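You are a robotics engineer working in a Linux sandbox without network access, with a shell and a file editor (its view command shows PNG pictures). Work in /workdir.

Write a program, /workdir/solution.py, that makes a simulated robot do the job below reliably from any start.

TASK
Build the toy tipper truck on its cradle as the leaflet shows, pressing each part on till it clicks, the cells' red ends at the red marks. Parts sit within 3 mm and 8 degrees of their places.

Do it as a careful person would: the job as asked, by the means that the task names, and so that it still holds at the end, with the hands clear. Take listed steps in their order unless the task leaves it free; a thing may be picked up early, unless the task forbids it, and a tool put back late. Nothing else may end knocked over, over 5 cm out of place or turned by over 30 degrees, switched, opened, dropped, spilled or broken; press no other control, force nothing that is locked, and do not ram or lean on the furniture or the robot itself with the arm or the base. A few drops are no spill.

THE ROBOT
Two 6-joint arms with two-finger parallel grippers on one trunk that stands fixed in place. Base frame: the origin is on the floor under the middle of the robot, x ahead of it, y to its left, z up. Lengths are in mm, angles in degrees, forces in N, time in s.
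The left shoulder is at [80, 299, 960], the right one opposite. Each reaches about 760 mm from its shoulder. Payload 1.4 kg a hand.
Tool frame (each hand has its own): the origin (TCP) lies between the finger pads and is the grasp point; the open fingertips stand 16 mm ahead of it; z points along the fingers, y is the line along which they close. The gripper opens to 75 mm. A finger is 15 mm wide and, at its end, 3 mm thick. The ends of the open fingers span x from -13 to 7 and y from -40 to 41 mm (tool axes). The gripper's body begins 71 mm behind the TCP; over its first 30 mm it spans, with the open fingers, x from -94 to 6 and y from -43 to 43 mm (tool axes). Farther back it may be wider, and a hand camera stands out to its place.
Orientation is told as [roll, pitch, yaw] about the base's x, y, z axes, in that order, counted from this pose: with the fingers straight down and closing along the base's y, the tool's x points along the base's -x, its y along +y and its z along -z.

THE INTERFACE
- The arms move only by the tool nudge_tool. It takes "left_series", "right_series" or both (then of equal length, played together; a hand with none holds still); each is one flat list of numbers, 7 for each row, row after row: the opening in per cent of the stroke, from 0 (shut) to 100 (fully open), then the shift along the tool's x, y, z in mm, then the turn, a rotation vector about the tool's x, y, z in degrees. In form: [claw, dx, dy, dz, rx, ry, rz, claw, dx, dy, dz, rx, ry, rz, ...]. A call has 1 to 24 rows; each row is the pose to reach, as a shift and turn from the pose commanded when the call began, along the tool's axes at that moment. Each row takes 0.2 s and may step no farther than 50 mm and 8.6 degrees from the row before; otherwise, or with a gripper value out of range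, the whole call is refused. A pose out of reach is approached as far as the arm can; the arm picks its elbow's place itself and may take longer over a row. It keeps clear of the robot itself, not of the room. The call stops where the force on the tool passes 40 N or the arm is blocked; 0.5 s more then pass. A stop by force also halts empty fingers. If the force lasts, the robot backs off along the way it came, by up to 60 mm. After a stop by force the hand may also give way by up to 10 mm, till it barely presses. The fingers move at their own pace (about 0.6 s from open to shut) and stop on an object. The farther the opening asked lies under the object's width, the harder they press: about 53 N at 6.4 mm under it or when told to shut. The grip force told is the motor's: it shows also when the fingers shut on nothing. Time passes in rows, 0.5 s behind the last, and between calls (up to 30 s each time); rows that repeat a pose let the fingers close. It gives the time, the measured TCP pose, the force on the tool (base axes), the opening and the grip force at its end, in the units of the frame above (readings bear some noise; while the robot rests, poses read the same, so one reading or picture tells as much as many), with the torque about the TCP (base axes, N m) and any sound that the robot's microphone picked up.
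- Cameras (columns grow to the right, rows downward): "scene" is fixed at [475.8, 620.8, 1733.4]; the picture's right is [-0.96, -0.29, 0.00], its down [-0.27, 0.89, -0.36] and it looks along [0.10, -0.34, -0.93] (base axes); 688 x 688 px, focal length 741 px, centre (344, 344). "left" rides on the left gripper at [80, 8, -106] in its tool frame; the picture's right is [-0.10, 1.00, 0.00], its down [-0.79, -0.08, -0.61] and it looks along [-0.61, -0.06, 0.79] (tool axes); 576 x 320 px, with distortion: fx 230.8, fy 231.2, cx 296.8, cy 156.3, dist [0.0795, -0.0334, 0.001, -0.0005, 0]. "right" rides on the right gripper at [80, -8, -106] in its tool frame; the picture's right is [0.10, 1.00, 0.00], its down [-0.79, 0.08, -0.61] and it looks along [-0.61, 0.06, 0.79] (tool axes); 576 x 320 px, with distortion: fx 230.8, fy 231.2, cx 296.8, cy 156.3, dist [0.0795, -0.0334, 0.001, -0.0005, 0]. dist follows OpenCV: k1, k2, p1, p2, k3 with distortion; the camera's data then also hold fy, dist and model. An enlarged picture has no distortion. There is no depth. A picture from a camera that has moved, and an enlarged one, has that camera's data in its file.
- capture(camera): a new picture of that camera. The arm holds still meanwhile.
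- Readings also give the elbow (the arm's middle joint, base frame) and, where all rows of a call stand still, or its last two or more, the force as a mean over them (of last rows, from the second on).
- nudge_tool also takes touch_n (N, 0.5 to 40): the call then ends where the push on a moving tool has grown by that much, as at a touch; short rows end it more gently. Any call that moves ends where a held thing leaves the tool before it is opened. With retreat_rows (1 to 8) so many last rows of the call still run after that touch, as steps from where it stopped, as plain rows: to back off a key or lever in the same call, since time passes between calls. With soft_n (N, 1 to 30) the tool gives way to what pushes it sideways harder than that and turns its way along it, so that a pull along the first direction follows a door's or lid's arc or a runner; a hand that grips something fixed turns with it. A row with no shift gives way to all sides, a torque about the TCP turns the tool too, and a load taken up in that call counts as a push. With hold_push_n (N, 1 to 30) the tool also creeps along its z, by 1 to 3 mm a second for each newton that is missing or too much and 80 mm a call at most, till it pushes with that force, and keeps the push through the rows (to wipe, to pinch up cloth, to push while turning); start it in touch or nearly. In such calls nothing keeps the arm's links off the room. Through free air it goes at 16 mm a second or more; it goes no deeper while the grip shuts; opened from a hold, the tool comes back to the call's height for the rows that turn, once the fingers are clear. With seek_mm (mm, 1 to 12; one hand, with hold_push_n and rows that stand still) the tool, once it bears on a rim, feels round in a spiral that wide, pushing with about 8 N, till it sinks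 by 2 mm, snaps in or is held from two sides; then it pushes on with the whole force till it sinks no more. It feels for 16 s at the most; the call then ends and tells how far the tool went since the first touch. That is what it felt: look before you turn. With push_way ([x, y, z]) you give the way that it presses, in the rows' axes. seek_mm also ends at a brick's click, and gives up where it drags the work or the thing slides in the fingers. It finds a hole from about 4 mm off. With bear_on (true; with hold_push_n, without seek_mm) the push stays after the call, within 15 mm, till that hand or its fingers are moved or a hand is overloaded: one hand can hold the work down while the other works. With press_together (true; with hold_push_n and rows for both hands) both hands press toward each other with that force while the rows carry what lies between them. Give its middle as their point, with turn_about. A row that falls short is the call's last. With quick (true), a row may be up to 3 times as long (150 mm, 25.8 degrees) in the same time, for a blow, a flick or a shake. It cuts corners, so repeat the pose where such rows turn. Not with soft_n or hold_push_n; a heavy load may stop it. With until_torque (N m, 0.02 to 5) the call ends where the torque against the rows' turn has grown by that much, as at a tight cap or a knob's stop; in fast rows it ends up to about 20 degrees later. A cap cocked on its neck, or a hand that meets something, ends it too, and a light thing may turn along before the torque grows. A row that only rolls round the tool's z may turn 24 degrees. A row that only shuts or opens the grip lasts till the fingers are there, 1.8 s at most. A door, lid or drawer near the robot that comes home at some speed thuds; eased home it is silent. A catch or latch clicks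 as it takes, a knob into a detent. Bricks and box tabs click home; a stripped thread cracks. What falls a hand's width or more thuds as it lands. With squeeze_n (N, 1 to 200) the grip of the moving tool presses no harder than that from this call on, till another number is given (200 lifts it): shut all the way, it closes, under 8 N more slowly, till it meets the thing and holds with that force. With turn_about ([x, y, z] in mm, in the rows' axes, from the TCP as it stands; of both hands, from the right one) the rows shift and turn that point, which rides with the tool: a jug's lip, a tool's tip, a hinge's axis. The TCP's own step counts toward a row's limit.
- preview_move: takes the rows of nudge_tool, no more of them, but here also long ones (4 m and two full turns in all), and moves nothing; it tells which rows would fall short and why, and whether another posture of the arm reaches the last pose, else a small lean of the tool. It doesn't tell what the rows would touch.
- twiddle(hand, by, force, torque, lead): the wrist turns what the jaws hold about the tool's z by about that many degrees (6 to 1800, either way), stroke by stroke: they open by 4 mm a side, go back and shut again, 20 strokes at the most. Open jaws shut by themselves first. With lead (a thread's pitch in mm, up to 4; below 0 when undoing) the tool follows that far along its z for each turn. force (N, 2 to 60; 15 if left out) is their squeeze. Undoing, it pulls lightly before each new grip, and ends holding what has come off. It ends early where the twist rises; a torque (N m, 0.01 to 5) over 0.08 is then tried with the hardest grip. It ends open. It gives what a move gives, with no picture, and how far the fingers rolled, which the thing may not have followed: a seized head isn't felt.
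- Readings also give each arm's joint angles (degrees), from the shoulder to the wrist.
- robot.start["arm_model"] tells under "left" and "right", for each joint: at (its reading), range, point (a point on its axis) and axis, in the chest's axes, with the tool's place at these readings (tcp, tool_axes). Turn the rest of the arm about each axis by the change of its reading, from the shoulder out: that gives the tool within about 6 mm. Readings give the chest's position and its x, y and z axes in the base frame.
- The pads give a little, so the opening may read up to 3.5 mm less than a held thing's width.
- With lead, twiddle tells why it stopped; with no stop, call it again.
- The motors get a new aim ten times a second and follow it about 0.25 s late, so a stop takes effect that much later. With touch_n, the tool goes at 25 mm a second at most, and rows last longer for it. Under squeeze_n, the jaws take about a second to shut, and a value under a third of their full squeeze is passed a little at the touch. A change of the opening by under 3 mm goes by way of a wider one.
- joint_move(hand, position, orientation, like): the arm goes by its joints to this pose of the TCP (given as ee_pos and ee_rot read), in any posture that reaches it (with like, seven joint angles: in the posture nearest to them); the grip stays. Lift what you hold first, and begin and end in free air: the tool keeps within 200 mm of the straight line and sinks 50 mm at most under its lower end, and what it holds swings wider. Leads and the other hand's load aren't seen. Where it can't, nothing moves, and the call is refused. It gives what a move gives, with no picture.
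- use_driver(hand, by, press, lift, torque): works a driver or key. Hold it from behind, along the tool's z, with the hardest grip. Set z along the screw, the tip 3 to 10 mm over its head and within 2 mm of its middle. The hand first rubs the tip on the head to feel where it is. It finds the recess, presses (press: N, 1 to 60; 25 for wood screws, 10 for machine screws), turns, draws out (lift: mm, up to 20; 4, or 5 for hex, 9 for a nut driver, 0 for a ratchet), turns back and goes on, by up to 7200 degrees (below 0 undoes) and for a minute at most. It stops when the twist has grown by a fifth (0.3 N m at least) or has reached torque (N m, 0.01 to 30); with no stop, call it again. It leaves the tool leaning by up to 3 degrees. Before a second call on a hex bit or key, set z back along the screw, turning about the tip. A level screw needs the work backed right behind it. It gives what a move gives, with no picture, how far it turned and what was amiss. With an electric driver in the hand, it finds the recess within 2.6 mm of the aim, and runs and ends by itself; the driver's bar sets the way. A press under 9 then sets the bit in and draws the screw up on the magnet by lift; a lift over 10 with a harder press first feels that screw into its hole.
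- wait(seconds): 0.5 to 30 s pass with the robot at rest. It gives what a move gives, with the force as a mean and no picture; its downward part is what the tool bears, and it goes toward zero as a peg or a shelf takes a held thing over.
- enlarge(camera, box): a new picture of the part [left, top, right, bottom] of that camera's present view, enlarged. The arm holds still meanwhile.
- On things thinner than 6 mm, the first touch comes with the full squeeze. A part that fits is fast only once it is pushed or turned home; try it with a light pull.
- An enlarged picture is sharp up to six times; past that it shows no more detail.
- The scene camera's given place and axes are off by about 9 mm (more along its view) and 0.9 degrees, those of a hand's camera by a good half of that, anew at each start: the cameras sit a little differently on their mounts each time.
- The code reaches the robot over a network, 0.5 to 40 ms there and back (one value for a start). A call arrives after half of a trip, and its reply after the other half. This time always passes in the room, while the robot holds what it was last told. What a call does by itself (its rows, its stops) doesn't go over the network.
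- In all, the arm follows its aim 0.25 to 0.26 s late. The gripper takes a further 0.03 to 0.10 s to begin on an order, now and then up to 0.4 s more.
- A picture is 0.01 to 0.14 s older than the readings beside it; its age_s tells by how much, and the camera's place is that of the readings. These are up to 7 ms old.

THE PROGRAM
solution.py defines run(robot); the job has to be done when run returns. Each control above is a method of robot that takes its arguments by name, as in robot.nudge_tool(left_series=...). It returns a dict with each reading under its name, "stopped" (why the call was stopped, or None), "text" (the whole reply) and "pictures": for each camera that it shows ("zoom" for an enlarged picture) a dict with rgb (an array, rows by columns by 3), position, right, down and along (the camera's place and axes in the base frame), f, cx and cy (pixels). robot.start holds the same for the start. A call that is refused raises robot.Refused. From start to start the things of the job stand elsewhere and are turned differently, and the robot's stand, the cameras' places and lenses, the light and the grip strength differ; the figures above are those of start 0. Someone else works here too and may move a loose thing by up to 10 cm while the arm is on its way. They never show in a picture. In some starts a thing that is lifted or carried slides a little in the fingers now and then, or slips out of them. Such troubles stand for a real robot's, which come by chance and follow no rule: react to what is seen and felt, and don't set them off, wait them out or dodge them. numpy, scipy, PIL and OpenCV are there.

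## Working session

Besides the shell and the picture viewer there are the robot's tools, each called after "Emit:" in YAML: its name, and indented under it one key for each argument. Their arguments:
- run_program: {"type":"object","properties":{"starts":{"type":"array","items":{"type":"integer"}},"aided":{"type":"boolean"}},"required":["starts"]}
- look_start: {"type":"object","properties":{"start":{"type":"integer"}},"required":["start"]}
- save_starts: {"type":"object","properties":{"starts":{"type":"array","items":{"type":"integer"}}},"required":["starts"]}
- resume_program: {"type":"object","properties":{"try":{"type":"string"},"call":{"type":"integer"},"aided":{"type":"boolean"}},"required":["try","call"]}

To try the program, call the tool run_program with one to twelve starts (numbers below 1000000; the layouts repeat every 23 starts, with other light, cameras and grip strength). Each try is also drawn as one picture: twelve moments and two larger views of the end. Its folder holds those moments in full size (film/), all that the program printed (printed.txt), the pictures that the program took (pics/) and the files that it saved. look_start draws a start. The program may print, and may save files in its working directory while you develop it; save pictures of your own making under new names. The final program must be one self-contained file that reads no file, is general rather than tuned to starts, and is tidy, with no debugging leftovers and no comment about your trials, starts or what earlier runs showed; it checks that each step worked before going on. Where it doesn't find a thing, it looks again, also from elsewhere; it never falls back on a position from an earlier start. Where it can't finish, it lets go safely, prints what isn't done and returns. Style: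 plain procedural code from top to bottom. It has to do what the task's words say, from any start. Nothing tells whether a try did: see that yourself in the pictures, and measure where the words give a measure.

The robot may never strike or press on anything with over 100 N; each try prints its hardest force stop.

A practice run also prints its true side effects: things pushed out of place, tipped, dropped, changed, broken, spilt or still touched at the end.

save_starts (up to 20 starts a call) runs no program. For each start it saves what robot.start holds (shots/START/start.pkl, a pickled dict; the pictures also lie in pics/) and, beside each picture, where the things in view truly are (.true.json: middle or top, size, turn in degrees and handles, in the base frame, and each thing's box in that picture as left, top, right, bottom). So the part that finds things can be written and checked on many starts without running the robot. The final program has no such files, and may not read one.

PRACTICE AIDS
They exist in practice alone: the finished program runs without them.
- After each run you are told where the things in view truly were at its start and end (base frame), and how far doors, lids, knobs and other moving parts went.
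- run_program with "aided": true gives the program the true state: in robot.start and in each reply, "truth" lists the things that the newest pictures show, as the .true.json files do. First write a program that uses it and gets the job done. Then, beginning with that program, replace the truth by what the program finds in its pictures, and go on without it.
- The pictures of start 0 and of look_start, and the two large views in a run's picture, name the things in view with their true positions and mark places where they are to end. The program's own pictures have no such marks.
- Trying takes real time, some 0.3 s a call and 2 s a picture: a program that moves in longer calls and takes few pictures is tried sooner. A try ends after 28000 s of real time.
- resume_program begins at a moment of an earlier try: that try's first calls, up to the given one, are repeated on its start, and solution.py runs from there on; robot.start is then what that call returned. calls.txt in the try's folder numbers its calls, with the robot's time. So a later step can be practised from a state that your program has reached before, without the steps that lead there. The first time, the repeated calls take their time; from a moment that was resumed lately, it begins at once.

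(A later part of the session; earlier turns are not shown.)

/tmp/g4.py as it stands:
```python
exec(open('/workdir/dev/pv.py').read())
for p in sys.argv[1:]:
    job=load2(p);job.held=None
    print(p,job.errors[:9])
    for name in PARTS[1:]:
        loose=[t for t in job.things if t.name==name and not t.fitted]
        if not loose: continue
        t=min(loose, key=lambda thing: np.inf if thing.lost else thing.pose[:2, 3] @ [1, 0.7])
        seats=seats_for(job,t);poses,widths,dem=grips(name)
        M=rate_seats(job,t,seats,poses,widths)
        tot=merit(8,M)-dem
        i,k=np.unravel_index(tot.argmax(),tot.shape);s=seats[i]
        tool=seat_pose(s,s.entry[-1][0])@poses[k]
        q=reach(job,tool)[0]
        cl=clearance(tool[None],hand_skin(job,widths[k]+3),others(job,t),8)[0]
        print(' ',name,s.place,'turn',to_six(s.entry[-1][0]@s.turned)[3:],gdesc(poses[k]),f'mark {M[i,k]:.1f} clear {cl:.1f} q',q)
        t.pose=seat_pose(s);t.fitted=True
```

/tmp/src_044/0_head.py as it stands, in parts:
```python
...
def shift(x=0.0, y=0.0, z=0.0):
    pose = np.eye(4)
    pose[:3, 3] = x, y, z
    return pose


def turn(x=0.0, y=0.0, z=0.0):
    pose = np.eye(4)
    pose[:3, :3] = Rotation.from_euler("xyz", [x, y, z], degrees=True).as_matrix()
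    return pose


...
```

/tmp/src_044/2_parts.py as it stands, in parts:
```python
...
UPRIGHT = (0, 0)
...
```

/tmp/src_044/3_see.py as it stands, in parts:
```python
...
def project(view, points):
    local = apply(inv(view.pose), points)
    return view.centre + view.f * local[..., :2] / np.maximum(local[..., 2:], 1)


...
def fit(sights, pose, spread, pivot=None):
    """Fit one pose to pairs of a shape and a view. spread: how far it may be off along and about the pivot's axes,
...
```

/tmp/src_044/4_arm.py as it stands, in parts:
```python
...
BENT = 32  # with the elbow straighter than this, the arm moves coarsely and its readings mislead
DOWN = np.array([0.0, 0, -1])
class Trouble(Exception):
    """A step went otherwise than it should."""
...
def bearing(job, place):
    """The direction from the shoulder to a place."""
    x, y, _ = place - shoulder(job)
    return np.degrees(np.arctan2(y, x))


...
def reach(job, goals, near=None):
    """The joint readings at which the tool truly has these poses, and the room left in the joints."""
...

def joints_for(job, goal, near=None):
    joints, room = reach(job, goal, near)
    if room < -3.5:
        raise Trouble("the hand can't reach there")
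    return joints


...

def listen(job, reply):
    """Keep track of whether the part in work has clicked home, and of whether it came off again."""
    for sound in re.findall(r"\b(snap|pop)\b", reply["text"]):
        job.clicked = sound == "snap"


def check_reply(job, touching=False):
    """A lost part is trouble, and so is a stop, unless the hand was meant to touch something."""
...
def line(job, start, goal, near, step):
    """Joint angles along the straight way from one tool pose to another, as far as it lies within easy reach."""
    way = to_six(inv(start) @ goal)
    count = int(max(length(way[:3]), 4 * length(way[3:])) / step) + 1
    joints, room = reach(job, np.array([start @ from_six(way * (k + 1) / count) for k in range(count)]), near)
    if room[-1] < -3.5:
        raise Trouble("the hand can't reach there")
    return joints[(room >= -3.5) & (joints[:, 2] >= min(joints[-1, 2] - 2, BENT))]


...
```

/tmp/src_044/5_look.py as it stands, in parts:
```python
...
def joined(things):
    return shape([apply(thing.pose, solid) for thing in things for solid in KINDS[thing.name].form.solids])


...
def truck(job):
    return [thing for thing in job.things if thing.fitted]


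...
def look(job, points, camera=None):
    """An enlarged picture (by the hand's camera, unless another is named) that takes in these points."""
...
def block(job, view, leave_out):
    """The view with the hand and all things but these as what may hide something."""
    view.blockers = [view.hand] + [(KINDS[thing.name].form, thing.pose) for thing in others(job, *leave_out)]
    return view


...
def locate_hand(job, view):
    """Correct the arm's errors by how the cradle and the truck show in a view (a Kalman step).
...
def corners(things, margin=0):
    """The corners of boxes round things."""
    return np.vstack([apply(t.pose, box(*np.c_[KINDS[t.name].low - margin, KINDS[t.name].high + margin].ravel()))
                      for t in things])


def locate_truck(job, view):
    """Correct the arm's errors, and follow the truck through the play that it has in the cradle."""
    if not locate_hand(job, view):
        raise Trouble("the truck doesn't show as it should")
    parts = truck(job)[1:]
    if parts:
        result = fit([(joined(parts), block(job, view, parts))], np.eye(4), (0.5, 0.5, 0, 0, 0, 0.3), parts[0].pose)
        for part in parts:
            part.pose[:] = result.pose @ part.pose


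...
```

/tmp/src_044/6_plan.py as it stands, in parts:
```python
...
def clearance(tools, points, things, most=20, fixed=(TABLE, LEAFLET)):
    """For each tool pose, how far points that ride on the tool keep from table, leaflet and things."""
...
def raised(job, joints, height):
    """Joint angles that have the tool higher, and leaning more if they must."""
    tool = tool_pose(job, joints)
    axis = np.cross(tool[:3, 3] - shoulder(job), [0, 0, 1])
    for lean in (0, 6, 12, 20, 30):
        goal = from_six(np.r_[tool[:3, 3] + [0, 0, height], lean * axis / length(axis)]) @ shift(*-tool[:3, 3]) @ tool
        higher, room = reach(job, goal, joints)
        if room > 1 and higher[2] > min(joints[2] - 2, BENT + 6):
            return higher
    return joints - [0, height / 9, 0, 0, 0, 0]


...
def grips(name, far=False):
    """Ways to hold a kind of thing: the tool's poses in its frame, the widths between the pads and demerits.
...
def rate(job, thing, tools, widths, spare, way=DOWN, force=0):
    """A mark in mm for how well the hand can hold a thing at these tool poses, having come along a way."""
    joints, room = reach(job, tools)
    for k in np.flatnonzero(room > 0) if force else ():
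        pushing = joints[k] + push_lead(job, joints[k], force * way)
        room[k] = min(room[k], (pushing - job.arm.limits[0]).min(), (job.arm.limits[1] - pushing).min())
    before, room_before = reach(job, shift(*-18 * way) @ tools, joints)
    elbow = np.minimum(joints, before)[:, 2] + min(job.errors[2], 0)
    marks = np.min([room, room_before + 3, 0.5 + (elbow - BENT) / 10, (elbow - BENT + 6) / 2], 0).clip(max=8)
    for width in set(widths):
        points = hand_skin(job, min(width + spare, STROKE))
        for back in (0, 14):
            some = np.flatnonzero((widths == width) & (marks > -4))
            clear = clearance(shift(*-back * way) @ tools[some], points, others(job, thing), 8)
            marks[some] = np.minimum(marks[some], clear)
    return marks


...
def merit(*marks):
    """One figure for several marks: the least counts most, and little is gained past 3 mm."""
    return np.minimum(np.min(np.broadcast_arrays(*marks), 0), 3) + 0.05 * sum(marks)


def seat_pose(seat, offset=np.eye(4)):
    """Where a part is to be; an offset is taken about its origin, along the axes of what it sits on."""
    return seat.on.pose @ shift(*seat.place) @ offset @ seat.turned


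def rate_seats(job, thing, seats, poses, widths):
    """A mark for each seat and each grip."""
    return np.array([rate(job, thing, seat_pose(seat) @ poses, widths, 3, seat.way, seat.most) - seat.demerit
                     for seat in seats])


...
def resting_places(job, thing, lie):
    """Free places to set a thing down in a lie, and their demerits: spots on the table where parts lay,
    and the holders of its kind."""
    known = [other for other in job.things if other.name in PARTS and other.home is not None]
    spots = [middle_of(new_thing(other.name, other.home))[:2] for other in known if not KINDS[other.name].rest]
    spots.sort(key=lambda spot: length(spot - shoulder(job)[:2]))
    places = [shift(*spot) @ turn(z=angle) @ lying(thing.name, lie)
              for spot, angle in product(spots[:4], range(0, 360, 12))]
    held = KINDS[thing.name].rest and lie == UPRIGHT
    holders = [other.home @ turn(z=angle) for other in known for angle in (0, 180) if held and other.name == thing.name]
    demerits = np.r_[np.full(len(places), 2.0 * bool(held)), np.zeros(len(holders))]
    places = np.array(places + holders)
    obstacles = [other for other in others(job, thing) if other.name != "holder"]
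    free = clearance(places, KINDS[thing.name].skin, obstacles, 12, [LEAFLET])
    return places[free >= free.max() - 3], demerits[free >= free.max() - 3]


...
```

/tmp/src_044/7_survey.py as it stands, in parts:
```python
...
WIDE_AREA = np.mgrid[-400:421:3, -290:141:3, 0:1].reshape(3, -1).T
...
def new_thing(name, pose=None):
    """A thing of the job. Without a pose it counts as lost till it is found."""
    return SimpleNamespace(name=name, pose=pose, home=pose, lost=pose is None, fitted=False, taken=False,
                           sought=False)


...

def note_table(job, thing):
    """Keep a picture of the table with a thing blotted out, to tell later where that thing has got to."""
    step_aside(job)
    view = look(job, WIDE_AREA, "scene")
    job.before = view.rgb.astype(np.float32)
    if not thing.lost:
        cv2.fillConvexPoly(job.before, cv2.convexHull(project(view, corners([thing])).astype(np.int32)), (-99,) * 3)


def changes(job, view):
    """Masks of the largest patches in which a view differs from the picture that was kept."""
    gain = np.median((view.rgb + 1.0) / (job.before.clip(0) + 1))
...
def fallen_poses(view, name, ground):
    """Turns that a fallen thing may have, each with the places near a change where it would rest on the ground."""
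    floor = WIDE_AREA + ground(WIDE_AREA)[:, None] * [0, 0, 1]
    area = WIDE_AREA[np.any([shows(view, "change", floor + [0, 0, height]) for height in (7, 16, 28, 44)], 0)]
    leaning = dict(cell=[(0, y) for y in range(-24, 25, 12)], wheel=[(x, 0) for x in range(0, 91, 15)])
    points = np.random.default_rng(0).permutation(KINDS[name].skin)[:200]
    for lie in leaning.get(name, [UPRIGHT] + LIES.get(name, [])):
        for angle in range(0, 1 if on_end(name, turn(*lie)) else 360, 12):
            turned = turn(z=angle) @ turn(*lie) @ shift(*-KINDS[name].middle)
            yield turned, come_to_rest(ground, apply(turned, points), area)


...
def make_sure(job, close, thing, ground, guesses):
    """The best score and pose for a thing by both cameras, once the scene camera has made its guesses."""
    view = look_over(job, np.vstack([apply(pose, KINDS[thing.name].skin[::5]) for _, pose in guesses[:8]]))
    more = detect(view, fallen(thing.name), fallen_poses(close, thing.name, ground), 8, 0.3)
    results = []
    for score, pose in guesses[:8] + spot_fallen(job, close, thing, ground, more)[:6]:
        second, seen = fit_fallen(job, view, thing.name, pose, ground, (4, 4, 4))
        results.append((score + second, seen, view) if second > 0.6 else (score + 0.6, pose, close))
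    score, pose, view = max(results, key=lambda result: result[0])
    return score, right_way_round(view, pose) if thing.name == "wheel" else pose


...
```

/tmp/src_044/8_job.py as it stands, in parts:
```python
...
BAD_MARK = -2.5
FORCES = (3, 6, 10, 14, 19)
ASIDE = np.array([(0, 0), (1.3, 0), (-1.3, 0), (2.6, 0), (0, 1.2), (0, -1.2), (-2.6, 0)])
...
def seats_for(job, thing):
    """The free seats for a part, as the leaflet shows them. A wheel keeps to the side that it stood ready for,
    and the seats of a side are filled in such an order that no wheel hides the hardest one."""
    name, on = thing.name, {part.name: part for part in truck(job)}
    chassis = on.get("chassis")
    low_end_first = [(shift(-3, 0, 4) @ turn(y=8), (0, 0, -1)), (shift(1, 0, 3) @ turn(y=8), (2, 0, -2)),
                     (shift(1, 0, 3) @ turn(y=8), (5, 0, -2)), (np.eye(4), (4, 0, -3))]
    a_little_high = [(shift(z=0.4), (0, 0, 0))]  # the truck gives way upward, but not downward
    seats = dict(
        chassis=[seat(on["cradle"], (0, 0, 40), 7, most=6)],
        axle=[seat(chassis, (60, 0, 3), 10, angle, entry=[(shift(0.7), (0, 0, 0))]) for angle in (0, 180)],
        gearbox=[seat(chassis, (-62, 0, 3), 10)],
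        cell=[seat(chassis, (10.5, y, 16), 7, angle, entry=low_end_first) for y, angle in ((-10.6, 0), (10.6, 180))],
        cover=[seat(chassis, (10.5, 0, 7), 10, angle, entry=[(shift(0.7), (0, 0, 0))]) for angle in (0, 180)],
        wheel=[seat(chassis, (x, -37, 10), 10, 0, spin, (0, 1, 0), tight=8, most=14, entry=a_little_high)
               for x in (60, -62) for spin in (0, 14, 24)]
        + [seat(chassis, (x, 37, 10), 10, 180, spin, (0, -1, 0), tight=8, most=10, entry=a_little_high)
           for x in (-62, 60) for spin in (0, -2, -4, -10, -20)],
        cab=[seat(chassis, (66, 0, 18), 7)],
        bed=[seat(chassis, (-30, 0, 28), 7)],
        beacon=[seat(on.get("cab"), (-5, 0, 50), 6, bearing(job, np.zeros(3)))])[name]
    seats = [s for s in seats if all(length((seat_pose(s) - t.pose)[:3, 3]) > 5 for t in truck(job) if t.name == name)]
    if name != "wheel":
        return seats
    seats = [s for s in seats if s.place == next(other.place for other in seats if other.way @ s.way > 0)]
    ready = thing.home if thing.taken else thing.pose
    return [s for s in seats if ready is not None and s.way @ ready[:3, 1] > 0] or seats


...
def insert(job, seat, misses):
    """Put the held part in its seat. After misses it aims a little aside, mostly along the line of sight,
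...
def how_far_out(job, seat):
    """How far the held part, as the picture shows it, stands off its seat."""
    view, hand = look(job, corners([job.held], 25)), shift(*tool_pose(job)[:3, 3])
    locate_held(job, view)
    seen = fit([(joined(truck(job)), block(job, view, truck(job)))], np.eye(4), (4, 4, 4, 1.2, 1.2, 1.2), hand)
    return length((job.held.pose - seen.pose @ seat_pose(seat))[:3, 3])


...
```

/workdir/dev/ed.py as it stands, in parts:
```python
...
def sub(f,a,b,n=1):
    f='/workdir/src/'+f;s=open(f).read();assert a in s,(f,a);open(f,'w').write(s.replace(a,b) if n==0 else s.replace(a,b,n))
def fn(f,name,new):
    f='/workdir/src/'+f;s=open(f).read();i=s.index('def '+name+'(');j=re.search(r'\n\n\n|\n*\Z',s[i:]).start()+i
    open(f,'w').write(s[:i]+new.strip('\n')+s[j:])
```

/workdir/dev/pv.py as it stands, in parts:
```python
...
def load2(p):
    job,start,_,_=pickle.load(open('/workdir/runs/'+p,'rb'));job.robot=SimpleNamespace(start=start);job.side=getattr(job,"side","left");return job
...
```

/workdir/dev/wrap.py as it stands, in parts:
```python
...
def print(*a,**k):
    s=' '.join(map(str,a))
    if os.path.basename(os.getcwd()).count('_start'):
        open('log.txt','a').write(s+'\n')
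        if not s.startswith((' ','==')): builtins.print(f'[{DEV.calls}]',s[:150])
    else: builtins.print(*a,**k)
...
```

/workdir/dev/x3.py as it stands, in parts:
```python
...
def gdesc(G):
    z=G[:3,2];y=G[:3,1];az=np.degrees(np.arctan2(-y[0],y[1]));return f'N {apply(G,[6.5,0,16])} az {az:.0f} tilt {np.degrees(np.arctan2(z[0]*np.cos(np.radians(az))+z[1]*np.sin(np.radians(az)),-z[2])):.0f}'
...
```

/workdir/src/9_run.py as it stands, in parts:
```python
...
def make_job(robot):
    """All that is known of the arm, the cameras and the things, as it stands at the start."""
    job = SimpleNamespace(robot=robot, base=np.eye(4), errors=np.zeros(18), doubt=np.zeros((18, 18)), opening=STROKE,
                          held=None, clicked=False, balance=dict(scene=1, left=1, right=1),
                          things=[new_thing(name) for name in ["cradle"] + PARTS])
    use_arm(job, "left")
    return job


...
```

```bash
cd /workdir; python3 /tmp/g4.py 044_start73/ck_axle1.pkl 044_start61/ck_chassis1.pkl 044_start72/ck_chassis1.pkl 044_start18/ck_chassis1.pkl > /tmp/g4_before.txt; cat /tmp/g4_before.txt | cut -c1-170
cat > /tmp/e1.py <<'E'
import sys
sys.path.insert(0,'/workdir/dev')
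from ed import *
# sounds
fn('4_arm.py','listen','''
def listen(job, reply):
    """Keep track of whether the part in work has clicked home, and of whether it or an earlier one came off."""
    for sound in re.findall(r"\\b(snap|pop)\\b", reply["text"]):
        job.popped = job.popped or (sound == "pop" and not job.clicked)
        job.clicked = sound == "snap"
''')
sub('9_run.py','held=None, clicked=False, balance','held=None, clicked=False, popped=False, before=None, balance')
# truck
fn('5_look.py','locate_truck','''
def place_truck(job, pose):
    """Take the chassis to have this pose, with the fitted parts in their seats."""
    for part in truck(job)[1:]:
        part.pose, part.lost = pose if part.name == "chassis" else seat_pose(part.seat), False


def locate_truck(job, view):
    """Correct the arm's errors, and follow the truck through the play that it has in the cradle."""
    if not locate_hand(job, view):
        raise Trouble("the truck doesn't show as it should")
    parts = truck(job)[1:]
    if parts:
        result = fit([(joined(parts), block(job, view, parts))], np.eye(4), (0.5, 0.5, 0, 0, 0, 0.3), parts[0].pose)
        if result.share < 0.18 and result.count > 200:
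            raise Trouble("the truck isn't in its place")
        place_truck(job, result.pose @ parts[0].pose)
''')
sub('7_survey.py','''    leaning = dict(cell=[(0, y) for y in range(-24, 25, 12)], wheel=[(x, 0) for x in range(0, 91, 15)])
''','''    leaning = dict(cell=[(0, y) for y in range(-24, 25, 12)], wheel=[(x, 0) for x in range(0, 91, 15)], axle=[UPRIGHT])
''')
sub('7_survey.py','''taken=False,
                           sought=False)''','''taken=False,
                           sought=False, seat=None)''')
sub('7_survey.py','''        results.append((score + second, seen, view) if second > 0.6 else (score + 0.6, pose, close))
''','''        score += 0.15 * (not thing.taken and pose[2, 2] > 0.95)
        results.append((score + second, seen, view) if second > 0.6 else (score + 0.6, pose, close))
''')
fn('7_survey.py','note_table','''
def note_table(job, thing):
    """Keep a picture of the table with a thing blotted out, to tell later where that thing has got to.
    For one that is lost already, an earlier picture tells more."""
    if thing.lost and job.before is not None:
        return
    view = look(job, WIDE_AREA, "scene")
    job.before = view.rgb.astype(np.float32)
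    if not thing.lost:
        cv2.fillConvexPoly(job.before, cv2.convexHull(project(view, corners([thing])).astype(np.int32)), (-99,) * 3)
''')
sub('6_plan.py','''if other.name != "holder"]
    free = clearance(places''','''if other.name != "holder" or not held]
    free = clearance(places''')
fn('6_plan.py','seat_pose','''
def seat_pose(seat, offset=np.eye(4)):
    """Where a part is to be; an offset is taken about its origin, along the axes of what it sits on."""
    return seat.on.pose @ shift(*seat.place) @ offset @ seat.turned


def release_pose(seat):
    """Where the hand takes a part before it lets go."""
    return seat_pose(seat, seat.entry[-1][0])
''')
sub('6_plan.py','rate(job, thing, seat_pose(seat) @ poses, widths, 3,','rate(job, thing, release_pose(seat) @ poses, widths, 3,')
sub('6_plan.py','''    marks = np.min([room, room_before + 3, 0.5 + (elbow - BENT) / 10, (elbow - BENT + 6) / 2], 0).clip(max=8)
''','''    stretched = (elbow - BENT + (-6 if force else 6)) / 2
    marks = np.min([room, room_before + 3, 0.5 + (elbow - BENT) / 10, stretched], 0).clip(max=8)
''')
fn('8_job.py','seat','''
def seat(on, place, depth, angle=0, spin=0, way=DOWN, tight=0, most=10, entry=((np.eye(4), (0, 0, 0)),), demerit=0):
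    """depth: how far the part goes in along its way; tight: how much of that it goes only when pressed;
    most: the greatest force; entry: the offsets from the seat that the part passes, and the forces there."""
    return SimpleNamespace(on=on, place=place, depth=depth, turned=turn(y=spin, z=angle), way=np.array(way, float),
                           tight=tight, most=most, entry=entry, demerit=demerit + abs(spin) / 12 * (abs(spin) > 10))
''')
sub('8_job.py','''    seats = dict(
''','''    a_little_ahead = [(shift(0.7), (0, 0, 0))]
    leaning_in = [(shift(z=3.5) @ turn(x=8), (0, 0, 0))]  # within easier reach; the part drops level once let go
    seats = dict(
''')
sub('8_job.py','''        axle=[seat(chassis, (60, 0, 3), 10, angle, entry=[(shift(0.7), (0, 0, 0))]) for angle in (0, 180)],
        gearbox=[seat(chassis, (-62, 0, 3), 10)],
        cell=[seat(chassis, (10.5, y, 16), 7, angle, entry=low_end_first) for y, angle in ((-10.6, 0), (10.6, 180))],
        cover=[seat(chassis, (10.5, 0, 7), 10, angle, entry=[(shift(0.7), (0, 0, 0))]) for angle in (0, 180)],
''','''        axle=[seat(chassis, (60, 0, 3), 10, angle, most=6, entry=a_little_ahead) for angle in (0, 180)],
        gearbox=[seat(chassis, (-62, 0, 3), 10), seat(chassis, (-62, 0, 3), 10, most=3, entry=leaning_in, demerit=1.5)],
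        cell=[seat(chassis, (10.5, y, 16), 7, angle, most=14, entry=low_end_first)
              for y, angle in ((-10.6, 0), (10.6, 180))],
        cover=[seat(chassis, (10.5, 0, 7), 10, angle, entry=a_little_ahead) for angle in (0, 180)],
''')
sub('8_job.py','6, bearing(job, np.zeros(3)))])[name]','6, bearing(job, np.zeros(3)), most=6)])[name]')
sub('8_job.py','FORCES = (3, 6, 10, 14, 19)','FORCES = (3, 6, 10, 14)')
sub('8_job.py','seen.pose @ seat_pose(seat))[:3, 3])','seen.pose @ release_pose(seat))[:3, 3])')
E
python3 /tmp/e1.py; cat dev/sm.py | head -20; python3 /tmp/g4.py 044_start73/ck_axle1.pkl 044_start61/ck_chassis1.pkl 044_start72/ck_chassis1.pkl 044_start18/ck_chassis1.pkl > /tmp/g4_after.txt; diff /tmp/g4_before.txt /tmp/g4_after.txt | cut -c1-170
```

```text
044_start73/ck_axle1.pkl [ -0.3   2.6  -4.2  -4.    0.3   1.3  25.4 -26.4  11. ]
  gearbox (-62, 0, 3) turn [0. 0. 0.] N [ 3.  -0.  12.5] az 180 tilt 52 yz 0.00 mark 0.8 clear 4.8 q [ 17.3  69.9  41.6  43.  133.5  47.5]
  cell (10.5, -10.6, 16) turn [0. 0. 0.] N [ 5.  -0.  -3.5] az 180 tilt 44 yz 0.00 mark 2.1 clear 2.1 q [ 21.8  60.1  57.   47.4 129.   57.1]
  cell (10.5, 10.6, 16) turn [  0.   0. 180.] N [-5.   0.  -3.5] az -0 tilt 48 yz 0.00 mark 1.4 clear 1.6 q [ 23.7  65.8  47.4  50.1 133.2  57.8]
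  cover (10.5, 0, 7) turn [  0.   0. 180.] N [-6.  0.  9.] az -0 tilt 54 yz 0.00 mark 3.0 clear 4.4 q [ 25.1  59.4  62.3  38.4 138.8  56.3]
  wheel (60, -37, 10) turn [0. 0. 0.] N [-0. -4. -5.] az 90 tilt 36 yz 0.00 mark 3.4 clear 3.4 q [ 11.4  42.5  90.8  21.5  70.  -29.9]
  wheel (-62, -37, 10) turn [ 0. 14.  0.] N [-0. -4. -5.] az 90 tilt 40 yz 0.00 mark 3.6 clear 5.0 q [  3.   51.1  78.4  17.4  72.  -42.7]
  wheel (-62, 37, 10) turn [  6.3  -0.  179.9] N [ 0.  -5.5 -5. ] az -90 tilt 50 yz 0.00 mark -0.4 clear 1.1 q [  4.5  69.4  46.4  26.5  61.4 -32.6]
  wheel (60, 37, 10) turn [ 15.7  -0.  179.3] N [ 0.  -7.5 -5. ] az -90 tilt 40 yz 0.00 mark 1.7 clear 1.9 q [ 18.6  52.4  75.7  17.7  79.4 -28. ]
  cab (66, 0, 18) turn [0. 0. 0.] N [16. -0. 30.] az 180 tilt 52 yz 0.00 mark 3.0 clear 8.0 q [ 31.4  54.1  63.1  51.1 139.3  66.3]
  bed (-30, 0, 28) turn [0. 0. 0.] N [ 0.  0. 14.] az 180 tilt 62 yz 0.00 mark 3.1 clear 8.0 q [ 22.3  58.9  63.2  27.1 143.8  46.2]
  beacon (-5, 0, 50) turn [  0.   0. 122.] N [-3.  0.  4.] az -0 tilt 32 yz 0.00 mark 3.6 clear 4.1 q [18.2 44.6 69.9 39.2 91.8  2.7]
044_start61/ck_chassis1.pkl [-0.2  0.4  0.2 -2.   0.4  1.4 18.9 10.6  7. ]
  axle (60, 0, 3) turn [0. 0. 0.] N [ 6.  -0.   8.5] az 180 tilt 28 yz 0.00 mark 1.2 clear 1.2 q [ 23.   59.9  52.3  58.2 115.5  63.6]
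  gearbox (-62, 0, 3) turn [0. 0. 0.] N [-1.   0.  12.5] az 180 tilt 48 yz 0.00 mark 2.0 clear 4.1 q [ 16.2  65.   49.2  39.1 130.2  48.6]
  cell (10.5, -10.6, 16) turn [0. 0. 0.] N [ 5.  -0.  -3.5] az 180 tilt 32 yz 0.00 mark 2.1 clear 2.1 q [ 18.6  60.4  52.2  53.5 118.   57.8]
  cell (10.5, 10.6, 16) turn [  0.   0. 180.] N [-5.   0.  -3.5] az -0 tilt 40 yz 0.00 mark 2.0 clear 2.0 q [ 22.   62.9  49.7  50.7 125.9  59.1]
  cover (10.5, 0, 7) turn [0. 0. 0.] N [ 6. -0.  9.] az 180 tilt 42 yz 0.00 mark 2.9 clear 4.4 q [ 22.3  58.3  58.5  45.5 127.7  58.7]
  wheel (60, -37, 10) turn [0. 0. 0.] N [-0. -4. -5.] az 90 tilt 36 yz 0.00 mark 3.4 clear 3.4 q [ 11.6  39.4  95.7  15.4  70.2 -29.7]
  wheel (-62, -37, 10) turn [0. 0. 0.] N [-0. -4. -5.] az 90 tilt 36 yz 0.00 mark 3.5 clear 4.0 q [  0.3  57.3  62.   35.3  64.7 -40.3]
  wheel (-62, 37, 10) turn [  3.1  -0.  180. ] N [ 0.  -5.5 -5. ] az -90 tilt 48 yz 0.00 mark 1.5 clear 1.5 q [  4.3  64.8  54.   22.2  61.2 -32.6]
  wheel (60, 37, 10) turn [ 15.7  -0.  179.3] N [ 0. -3. -5.] az -90 tilt 28 yz 0.00 mark 2.2 clear 2.3 q [ 21.   56.3  63.1  32.9  86.  -27.4]
  cab (66, 0, 18) turn [0. 0. 0.] N [ 4. -0. 30.] az 180 tilt 42 yz 0.00 mark 3.2 clear 8.0 q [ 27.9  52.5  61.6  52.6 129.4  65.6]
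  bed (-30, 0, 28) turn [0. 0. 0.] N [ 0.  0. 14.] az 180 tilt 54 yz 0.00 mark 3.3 clear 8.0 q [ 20.9  56.6  62.1  33.3 137.1  50.6]
  beacon (-5, 0, 50) turn [  0.   0. 120.] N [-3.  0.  4.] az -0 tilt 28 yz 0.00 mark 3.9 clear 4.1 q [18.4 44.4 68.5 40.8 90.8  1.3]
044_start72/ck_chassis1.pkl [-0.2  0.4  0.9 -0.2 -1.2  1.6 -2.8  3.7 -8.4]
  axle (60, 0, 3) turn [0. 0. 0.] N [ 6.  -0.   8.5] az 180 tilt 28 yz 0.00 mark 1.2 clear 1.2 q [ 24.   57.4  56.4  54.3 117.1  64.3]
  gearbox (-62, 0, 3) turn [0. 0. 0.] N [-1.   0.  12.5] az 180 tilt 44 yz 0.00 mark 1.8 clear 5.9 q [ 16.   64.4  47.7  41.5 128.5  50.2]
  cell (10.5, -10.6, 16) turn [0. 0. 0.] N [ 5.  -0.  -3.5] az 180 tilt 28 yz 0.00 mark 2.1 clear 2.1 q [ 18.3  60.   51.4  54.  115.9  58.1]
  cell (10.5, 10.6, 16) turn [  0.   0. 180.] N [-5.   0.  -3.5] az -0 tilt 36 yz 0.00 mark 2.0 clear 2.0 q [ 21.8  62.2  49.   51.5 123.8  59.9]
  cover (10.5, 0, 7) turn [0. 0. 0.] N [ 6. -0.  9.] az 180 tilt 42 yz 0.00 mark 3.3 clear 4.4 q [ 23.4  56.2  61.9  42.2 129.6  59.7]
  wheel (60, -37, 10) turn [0. 0. 0.] N [-0. -4. -5.] az 90 tilt 36 yz 0.00 mark 3.4 clear 3.4 q [ 12.6  37.5  98.8  11.2  72.3 -29. ]
  wheel (-62, -37, 10) turn [0. 0. 0.] N [-0. -4. -5.] az 90 tilt 32 yz 0.00 mark 3.2 clear 3.2 q [  1.9  56.9  61.   36.7  69.4 -40.4]
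  wheel (-62, 37, 10) turn [  0.   0. 180.] N [ 0.  -5.5 -5. ] az -90 tilt 46 yz 0.00 mark 1.7 clear 2.1 q [  4.9  63.7  54.3  22.7  63.  -32.1]
  wheel (60, 37, 10) turn [ 15.7  -0.  179.3] N [ 0. -3. -5.] az -90 tilt 28 yz 0.00 mark 2.2 clear 2.3 q [ 22.1  53.8  67.3  28.3  88.2 -26.7]
  cab (66, 0, 18) turn [0. 0. 0.] N [ 4. -0. 30.] az 180 tilt 38 yz 0.00 mark 3.2 clear 8.0 q [ 27.8  51.6  61.2  52.9 127.1  66.3]
  bed (-30, 0, 28) turn [0. 0. 0.] N [ 0.  0. 14.] az 180 tilt 50 yz 0.00 mark 3.2 clear 8.0 q [ 20.9  55.7  60.8  36.1 135.4  52.8]
  beacon (-5, 0, 50) turn [  0.    0.  121.7] N [-2.9  0.8  4. ] az -15 tilt 28 yz 0.00 mark 4.1 clear 4.1 q [ 18.2  42.1  71.7  37.4  85.9 -10.9]
044_start18/ck_chassis1.pkl [ -1.3  -0.1   1.5   1.4  -0.8  -3.  -10.7  22.3  11. ]
  axle (60, 0, 3) turn [0. 0. 0.] N [ 6.  -0.   8.5] az 180 tilt 28 yz 0.00 mark 1.2 clear 1.2 q [ 23.9  55.1  60.6  50.9 116.7  68.3]
  gearbox (-62, 0, 3) turn [0. 0. 0.] N [-1.   0.  12.5] az 180 tilt 48 yz 0.00 mark 3.0 clear 5.4 q [ 16.9  59.8  58.5  31.2 131.5  53.1]
  cell (10.5, -10.6, 16) turn [0. 0. 0.] N [ 5.  -0.  -3.5] az 180 tilt 24 yz 0.00 mark 2.0 clear 2.1 q [ 16.8  60.3  50.1  55.2 111.8  61.6]
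  cell (10.5, 10.6, 16) turn [  0.   0. 180.] N [-5.   0.  -3.5] az -0 tilt 32 yz 0.00 mark 1.9 clear 2.0 q [ 20.4  61.8  48.7  52.3 119.5  63.6]
  cover (10.5, 0, 7) turn [0. 0. 0.] N [ 6. -0.  9.] az 180 tilt 38 yz 0.00 mark 3.3 clear 4.4 q [ 22.   55.4  61.9  43.  125.2  63.5]
  wheel (60, -37, 10) turn [0. 0. 0.] N [-0. -4. -5.] az 90 tilt 36 yz 0.00 mark 3.4 clear 3.4 q [ 12.3  36.4  99.9  10.5  71.7 -25.3]
  wheel (-62, -37, 10) turn [0. 0. 0.] N [-0. -4. -5.] az 90 tilt 32 yz 0.00 mark 3.2 clear 3.2 q [  1.6  55.8  62.5  35.6  69.1 -36.7]
  wheel (-62, 37, 10) turn [  0.   0. 180.] N [ 0.  -5.5 -5. ] az -90 tilt 44 yz 0.00 mark 1.6 clear 2.3 q [  5.1  63.8  52.5  25.5  63.7 -28.9]
  wheel (60, 37, 10) turn [ 15.7  -0.  179.3] N [ 0. -3. -5.] az -90 tilt 24 yz 0.00 mark 2.5 clear 3.5 q [ 22.7  56.   61.8  34.3  89.7 -22.1]
  cab (66, 0, 18) turn [0. 0. 0.] N [ 4. -0. 30.] az 180 tilt 34 yz 0.00 mark 3.2 clear 8.0 q [ 26.3  50.7  61.6  52.8 122.7  69.7]
  bed (-30, 0, 28) turn [0. 0. 0.] N [ 0. -0. 14.] az 180 tilt 46 yz 0.00 mark 3.1 clear 8.0 q [ 19.6  55.1  59.9  38.2 131.1  57.3]
  beacon (-5, 0, 50) turn [  0.    0.  121.6] N [-2.9  0.8  4. ] az -15 tilt 28 yz 0.00 mark 4.1 clear 4.1 q [18.1 41.  73.3 36.  85.4 -6.9]
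import sys,pickle,time,subprocess
sys.path.insert(0,'/workdir')
src=''.join(open(f).read() for f in sorted(__import__('glob').glob('/workdir/src/*.py')))
exec(src)
np.set_printoptions(suppress=True,precision=1,linewidth=200)
def load(p):
    job,start,_,_=pickle.load(open('/workdir/runs/'+p,'rb'))
    for t in job.things: t.holder=KINDS[t.name].rest>0 if not hasattr(t,'holder') else t.holder
    return job
def gdesc(G):
    z=G[:3,2];y=G[:3,1];az=np.degrees(np.arctan2(-y[0],y[1]));return f'N {apply(G,[6.5,0,16])} az {az:.0f} tilt {np.degrees(np.arctan2(z[0]*np.cos(np.radians(az))+z[1]*np.sin(np.radians(az)),-z[2])):.0f} yz {y[2]:.2f}'
_load=load
def load(p):
    job=_load(p)
    if not hasattr(job,'side'): job.side='left'
    return job
2c2
<   gearbox (-62, 0, 3) turn [0. 0. 0.] N [ 3.  -0.  12.5] az 180 tilt 52 yz 0.00 mark 0.8 clear 4.8 q [ 17.3  69.9  41.6  43.  133.5  47.5]
---
>   gearbox (-62, 0, 3) turn [8. 0. 0.] N [-1.   0.  12.5] az 180 tilt 52 yz 0.00 mark 1.3 clear 4.0 q [ 15.8  60.6  60.7  27.1 129.5  48.8]
8,9c8,9
<   wheel (-62, 37, 10) turn [  6.3  -0.  179.9] N [ 0.  -5.5 -5. ] az -90 tilt 50 yz 0.00 mark -0.4 clear 1.1 q [  4.5  69.4  46.4  26.5  61.4 -32.6]
<   wheel (60, 37, 10) turn [ 15.7  -0.  179.3] N [ 0.  -7.5 -5. ] az -90 tilt 40 yz 0.00 mark 1.7 clear 1.9 q [ 18.6  52.4  75.7  17.7  79.4 -28. ]
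---
>   wheel (-62, 37, 10) turn [  3.1  -0.  180. ] N [-0.  4. -5.] az -90 tilt 52 yz 0.00 mark -1.3 clear -1.3 q [  3.1  66.5  53.2  22.   58.3 -31.6]
>   wheel (60, 37, 10) turn [ 15.7  -0.  179.3] N [ 0.  -7.5 -5. ] az -90 tilt 40 yz 0.00 mark 1.9 clear 1.9 q [ 18.6  52.4  75.7  17.7  79.4 -28. ]
15c15
<   gearbox (-62, 0, 3) turn [0. 0. 0.] N [-1.   0.  12.5] az 180 tilt 48 yz 0.00 mark 2.0 clear 4.1 q [ 16.2  65.   49.2  39.1 130.2  48.6]
---
>   gearbox (-62, 0, 3) turn [8. 0. 0.] N [-1.   0.  12.5] az 180 tilt 48 yz 0.00 mark 2.2 clear 4.1 q [ 14.9  56.9  65.4  24.8 126.2  49.9]
18c18
<   cover (10.5, 0, 7) turn [0. 0. 0.] N [ 6. -0.  9.] az 180 tilt 42 yz 0.00 mark 2.9 clear 4.4 q [ 22.3  58.3  58.5  45.5 127.7  58.7]
---
>   cover (10.5, 0, 7) turn [0. 0. 0.] N [ 6. -0.  9.] az 180 tilt 42 yz 0.00 mark 3.0 clear 4.4 q [ 22.3  58.3  58.5  45.5 127.7  58.7]
22c22
<   wheel (60, 37, 10) turn [ 15.7  -0.  179.3] N [ 0. -3. -5.] az -90 tilt 28 yz 0.00 mark 2.2 clear 2.3 q [ 21.   56.3  63.1  32.9  86.  -27.4]
---
>   wheel (60, 37, 10) turn [ 15.7  -0.  179.3] N [ 0. -3. -5.] az -90 tilt 28 yz 0.00 mark 2.3 clear 2.3 q [ 21.   56.3  63.1  32.9  86.  -27.4]
28c28
<   gearbox (-62, 0, 3) turn [0. 0. 0.] N [-1.   0.  12.5] az 180 tilt 44 yz 0.00 mark 1.8 clear 5.9 q [ 16.   64.4  47.7  41.5 128.5  50.2]
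---
>   gearbox (-62, 0, 3) turn [8. 0. 0.] N [-1.   0.  12.5] az 180 tilt 48 yz 0.00 mark 2.6 clear 4.1 q [ 15.8  54.6  69.1  21.2 128.1  50.6]
31c31
<   cover (10.5, 0, 7) turn [0. 0. 0.] N [ 6. -0.  9.] az 180 tilt 42 yz 0.00 mark 3.3 clear 4.4 q [ 23.4  56.2  61.9  42.2 129.6  59.7]
---
>   cover (10.5, 0, 7) turn [0. 0. 0.] N [ 6. -0.  9.] az 180 tilt 38 yz 0.00 mark 2.9 clear 4.4 q [ 22.1  57.6  57.8  46.5 125.7  59.6]
34,35c34,35
<   wheel (-62, 37, 10) turn [  0.   0. 180.] N [ 0.  -5.5 -5. ] az -90 tilt 46 yz 0.00 mark 1.7 clear 2.1 q [  4.9  63.7  54.3  22.7  63.  -32.1]
<   wheel (60, 37, 10) turn [ 15.7  -0.  179.3] N [ 0. -3. -5.] az -90 tilt 28 yz 0.00 mark 2.2 clear 2.3 q [ 22.1  53.8  67.3  28.3  88.2 -26.7]
---
>   wheel (-62, 37, 10) turn [  0.   0. 180.] N [ 0.  -5.5 -5. ] az -90 tilt 46 yz 0.00 mark 1.8 clear 2.1 q [  4.9  63.7  54.3  22.7  63.  -32.1]
>   wheel (60, 37, 10) turn [ 15.7  -0.  179.3] N [ 0. -3. -5.] az -90 tilt 28 yz 0.00 mark 2.3 clear 2.3 q [ 22.1  53.8  67.3  28.3  88.2 -26.7]
47c47
<   wheel (-62, 37, 10) turn [  0.   0. 180.] N [ 0.  -5.5 -5. ] az -90 tilt 44 yz 0.00 mark 1.6 clear 2.3 q [  5.1  63.8  52.5  25.5  63.7 -28.9]
---
>   wheel (-62, 37, 10) turn [  0.   0. 180.] N [ 0.  -5.5 -5. ] az -90 tilt 46 yz 0.00 mark 2.1 clear 2.1 q [  4.7  62.3  56.6  21.2  62.5 -28.4]
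```

```bash
cd /workdir; cat > /tmp/e2.py <<'E'
import sys
sys.path.insert(0,'/workdir/dev')
from ed import *
sub('6_plan.py','''    elbow = np.minimum(joints, before)[:, 2] + min(job.errors[2], 0)
    stretched = (elbow - BENT + (-6 if force else 6)) / 2
    marks = np.min([room, room_before + 3, 0.5 + (elbow - BENT) / 10, stretched], 0).clip(max=8)
''','''    bend, least_bend = (angles[:, 2] - straightest(job) for angles in (joints, np.minimum(joints, before)))
    marks = np.min([room, room_before + 3, 0.5 + least_bend / 10, 3 + least_bend / 2], 0).clip(max=8)
    marks = np.minimum(marks, bend / 2 - 3) if force else marks
''')
sub('6_plan.py','min(joints[2] - 2, BENT + 6)','min(joints[2] - 2, straightest(job) + 6)')
sub('4_arm.py','min(joints[-1, 2] - 2, BENT))]','min(joints[-1, 2] - 2, straightest(job)))]')
sub('4_arm.py','''def joints_for(''','''def straightest(job):
    """The least reading of the elbow at which the arm still moves finely."""
    return BENT - min(job.errors[2], 0)


def joints_for(''')
sub('8_job.py','demerit=1.5)','demerit=2.6)')
E
python3 /tmp/e2.py; cat > /tmp/g5.py <<'E'
exec(open('/workdir/dev/pv.py').read())
seen={}
for f in sorted(glob.glob('/workdir/runs/0[34]*_start*/ck_axle1.pkl')):
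    k=int(f.split('_start')[1].split('/')[0])%23;seen[k]=f
for k,f in sorted(seen.items()):
    job=load2(f[14:]);job.held=None
    t=[t for t in job.things if t.name=='gearbox'][0]
    if t.fitted or not job.things[1].fitted: continue
    seats=seats_for(job,t);poses,widths,dem=grips('gearbox')
    M=rate_seats(job,t,seats,poses,widths);tot=merit(8,M)-dem
    out=[]
    for i in (0,1):
        j=tot[i].argmax();q=reach(job,release_pose(seats[i])@poses[j])[0]
        out.append(f'{tot[i,j]:.1f} mark {M[i,j]:.1f} (other seat {M[1-i,j]:.1f}) q3 {q[2]:.0f} {gdesc(poses[j])[:36]}')
    print(k,f[14:25],job.errors[2].round(1),' | '.join(out))
E
python3 /tmp/g5.py
```

```text
0 044_start69 1.6 2.3 mark 2.2 (other seat 1.2) q3 51 N [-1.   0.  12.5] az 180 tilt 48 yz | 1.2 mark 1.2 (other seat 2.2) q3 67 N [-1.   0.  12.5] az 180 tilt 48 yz
1 044_start70 0.2 3.0 mark 2.9 (other seat 1.5) q3 58 N [-1.   0.  12.5] az 180 tilt 48 yz | 1.5 mark 1.4 (other seat 2.3) q3 68 N [-1.   0.  12.5] az 180 tilt 44 yz
2 038_start48 0.8 2.6 mark 2.5 (other seat 1.4) q3 54 N [-1.   0.  12.5] az 180 tilt 48 yz | 1.4 mark 1.4 (other seat 2.5) q3 69 N [-1.   0.  12.5] az 180 tilt 48 yz
3 044_start72 0.7 2.0 mark 1.8 (other seat 1.0) q3 48 N [-1.   0.  12.5] az 180 tilt 44 yz | 1.5 mark 1.5 (other seat 0.6) q3 69 N [-1.   0.  12.5] az 180 tilt 48 yz
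4 044_start73 -4.2 -0.7 mark -0.3 (other seat 0.3) q3 42 N [ 3.  -0.  12.5] az 180 tilt 52 yz | -0.0 mark 0.2 (other seat -1.2) q3 61 N [-1.   0.  12.5] az 180 tilt 52 yz
5 044_start74 1.0 2.6 mark 2.5 (other seat 1.5) q3 54 N [-1.   0.  12.5] az 180 tilt 48 yz | 1.5 mark 1.5 (other seat 2.5) q3 69 N [-1.   0.  12.5] az 180 tilt 48 yz
6 039_start6/ -0.5 1.3 mark 1.3 (other seat 0.7) q3 43 N [-1.   0.  12.5] az 180 tilt 48 yz | 0.6 mark 0.7 (other seat 1.3) q3 62 N [-1.   0.  12.5] az 180 tilt 48 yz
7 039_start7/ 0.1 2.7 mark 2.6 (other seat 1.5) q3 55 N [-1.   0.  12.5] az 180 tilt 48 yz | 1.5 mark 1.5 (other seat 2.6) q3 70 N [-1.   0.  12.5] az 180 tilt 48 yz
8 038_start31 1.5 3.1 mark 3.1 (other seat 1.5) q3 60 N [-1.   0.  12.5] az 180 tilt 48 yz | 1.6 mark 1.4 (other seat 2.5) q3 69 N [-1.   0.  12.5] az 180 tilt 44 yz
9 033_start9/ -0.3 2.9 mark 3.2 (other seat 1.4) q3 61 N [-1.   0.  12.5] az 180 tilt 52 yz | 1.5 mark 1.5 (other seat 2.7) q3 70 N [-1.   0.  12.5] az 180 tilt 48 yz
10 035_start10 -0.1 2.4 mark 2.3 (other seat 1.3) q3 52 N [-1.   0.  12.5] az 180 tilt 48 yz | 1.3 mark 1.3 (other seat 2.3) q3 68 N [-1.   0.  12.5] az 180 tilt 48 yz
11 044_start57 0.6 3.1 mark 3.0 (other seat 1.5) q3 59 N [-1.   0.  12.5] az 180 tilt 48 yz | 1.6 mark 1.4 (other seat 2.4) q3 69 N [-1.   0.  12.5] az 180 tilt 44 yz
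12 041_start12 0.1 1.4 mark 1.4 (other seat 0.7) q3 43 N [-1.   0.  12.5] az 180 tilt 48 yz | 0.7 mark 0.7 (other seat 1.4) q3 62 N [-1.   0.  12.5] az 180 tilt 48 yz
13 044_start59 0.8 2.8 mark 2.8 (other seat 1.5) q3 56 N [-1.   0.  12.5] az 180 tilt 48 yz | 1.5 mark 1.5 (other seat 2.8) q3 71 N [-1.   0.  12.5] az 180 tilt 48 yz
14 043_start37 -0.2 3.7 mark 5.1 (other seat 1.7) q3 80 N [-1.   0.  12.5] az 180 tilt 36 yz | 2.2 mark 1.7 (other seat 5.1) q3 79 N [-1.   0.  12.5] az 180 tilt 36 yz
15 044_start61 0.3 2.1 mark 2.1 (other seat 1.1) q3 50 N [-1.   0.  12.5] az 180 tilt 48 yz | 1.1 mark 1.1 (other seat 2.1) q3 66 N [-1.   0.  12.5] az 180 tilt 48 yz
17 043_start17 1.2 2.7 mark 2.6 (other seat 1.5) q3 55 N [-1.   0.  12.5] az 180 tilt 48 yz | 1.5 mark 1.5 (other seat 2.6) q3 69 N [-1.   0.  12.5] az 180 tilt 48 yz
18 044_start18 1.5 3.0 mark 3.0 (other seat 1.5) q3 58 N [-1.   0.  12.5] az 180 tilt 48 yz | 1.5 mark 1.4 (other seat 2.3) q3 68 N [-1.   0.  12.5] az 180 tilt 44 yz
19 043_start19 -0.2 1.6 mark 1.6 (other seat 0.8) q3 45 N [-1.   0.  12.5] az 180 tilt 48 yz | 0.8 mark 0.8 (other seat 1.6) q3 63 N [-1.   0.  12.5] az 180 tilt 48 yz
20 044_start20 0.6 2.3 mark 2.3 (other seat 1.3) q3 51 N [-1.   0.  12.5] az 180 tilt 48 yz | 1.2 mark 1.3 (other seat 2.3) q3 67 N [-1.   0.  12.5] az 180 tilt 48 yz
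21 044_start21 1.9 2.9 mark 2.8 (other seat 1.5) q3 57 N [-1.   0.  12.5] az 180 tilt 48 yz | 1.5 mark 1.5 (other seat 2.8) q3 71 N [-1.   0.  12.5] az 180 tilt 48 yz
22 043_start22 -0.6 1.6 mark 1.6 (other seat 0.9) q3 46 N [-1.   0.  12.5] az 180 tilt 48 yz | 0.8 mark 0.9 (other seat 1.6) q3 64 N [-1.   0.  12.5] az 180 tilt 48 yz
```

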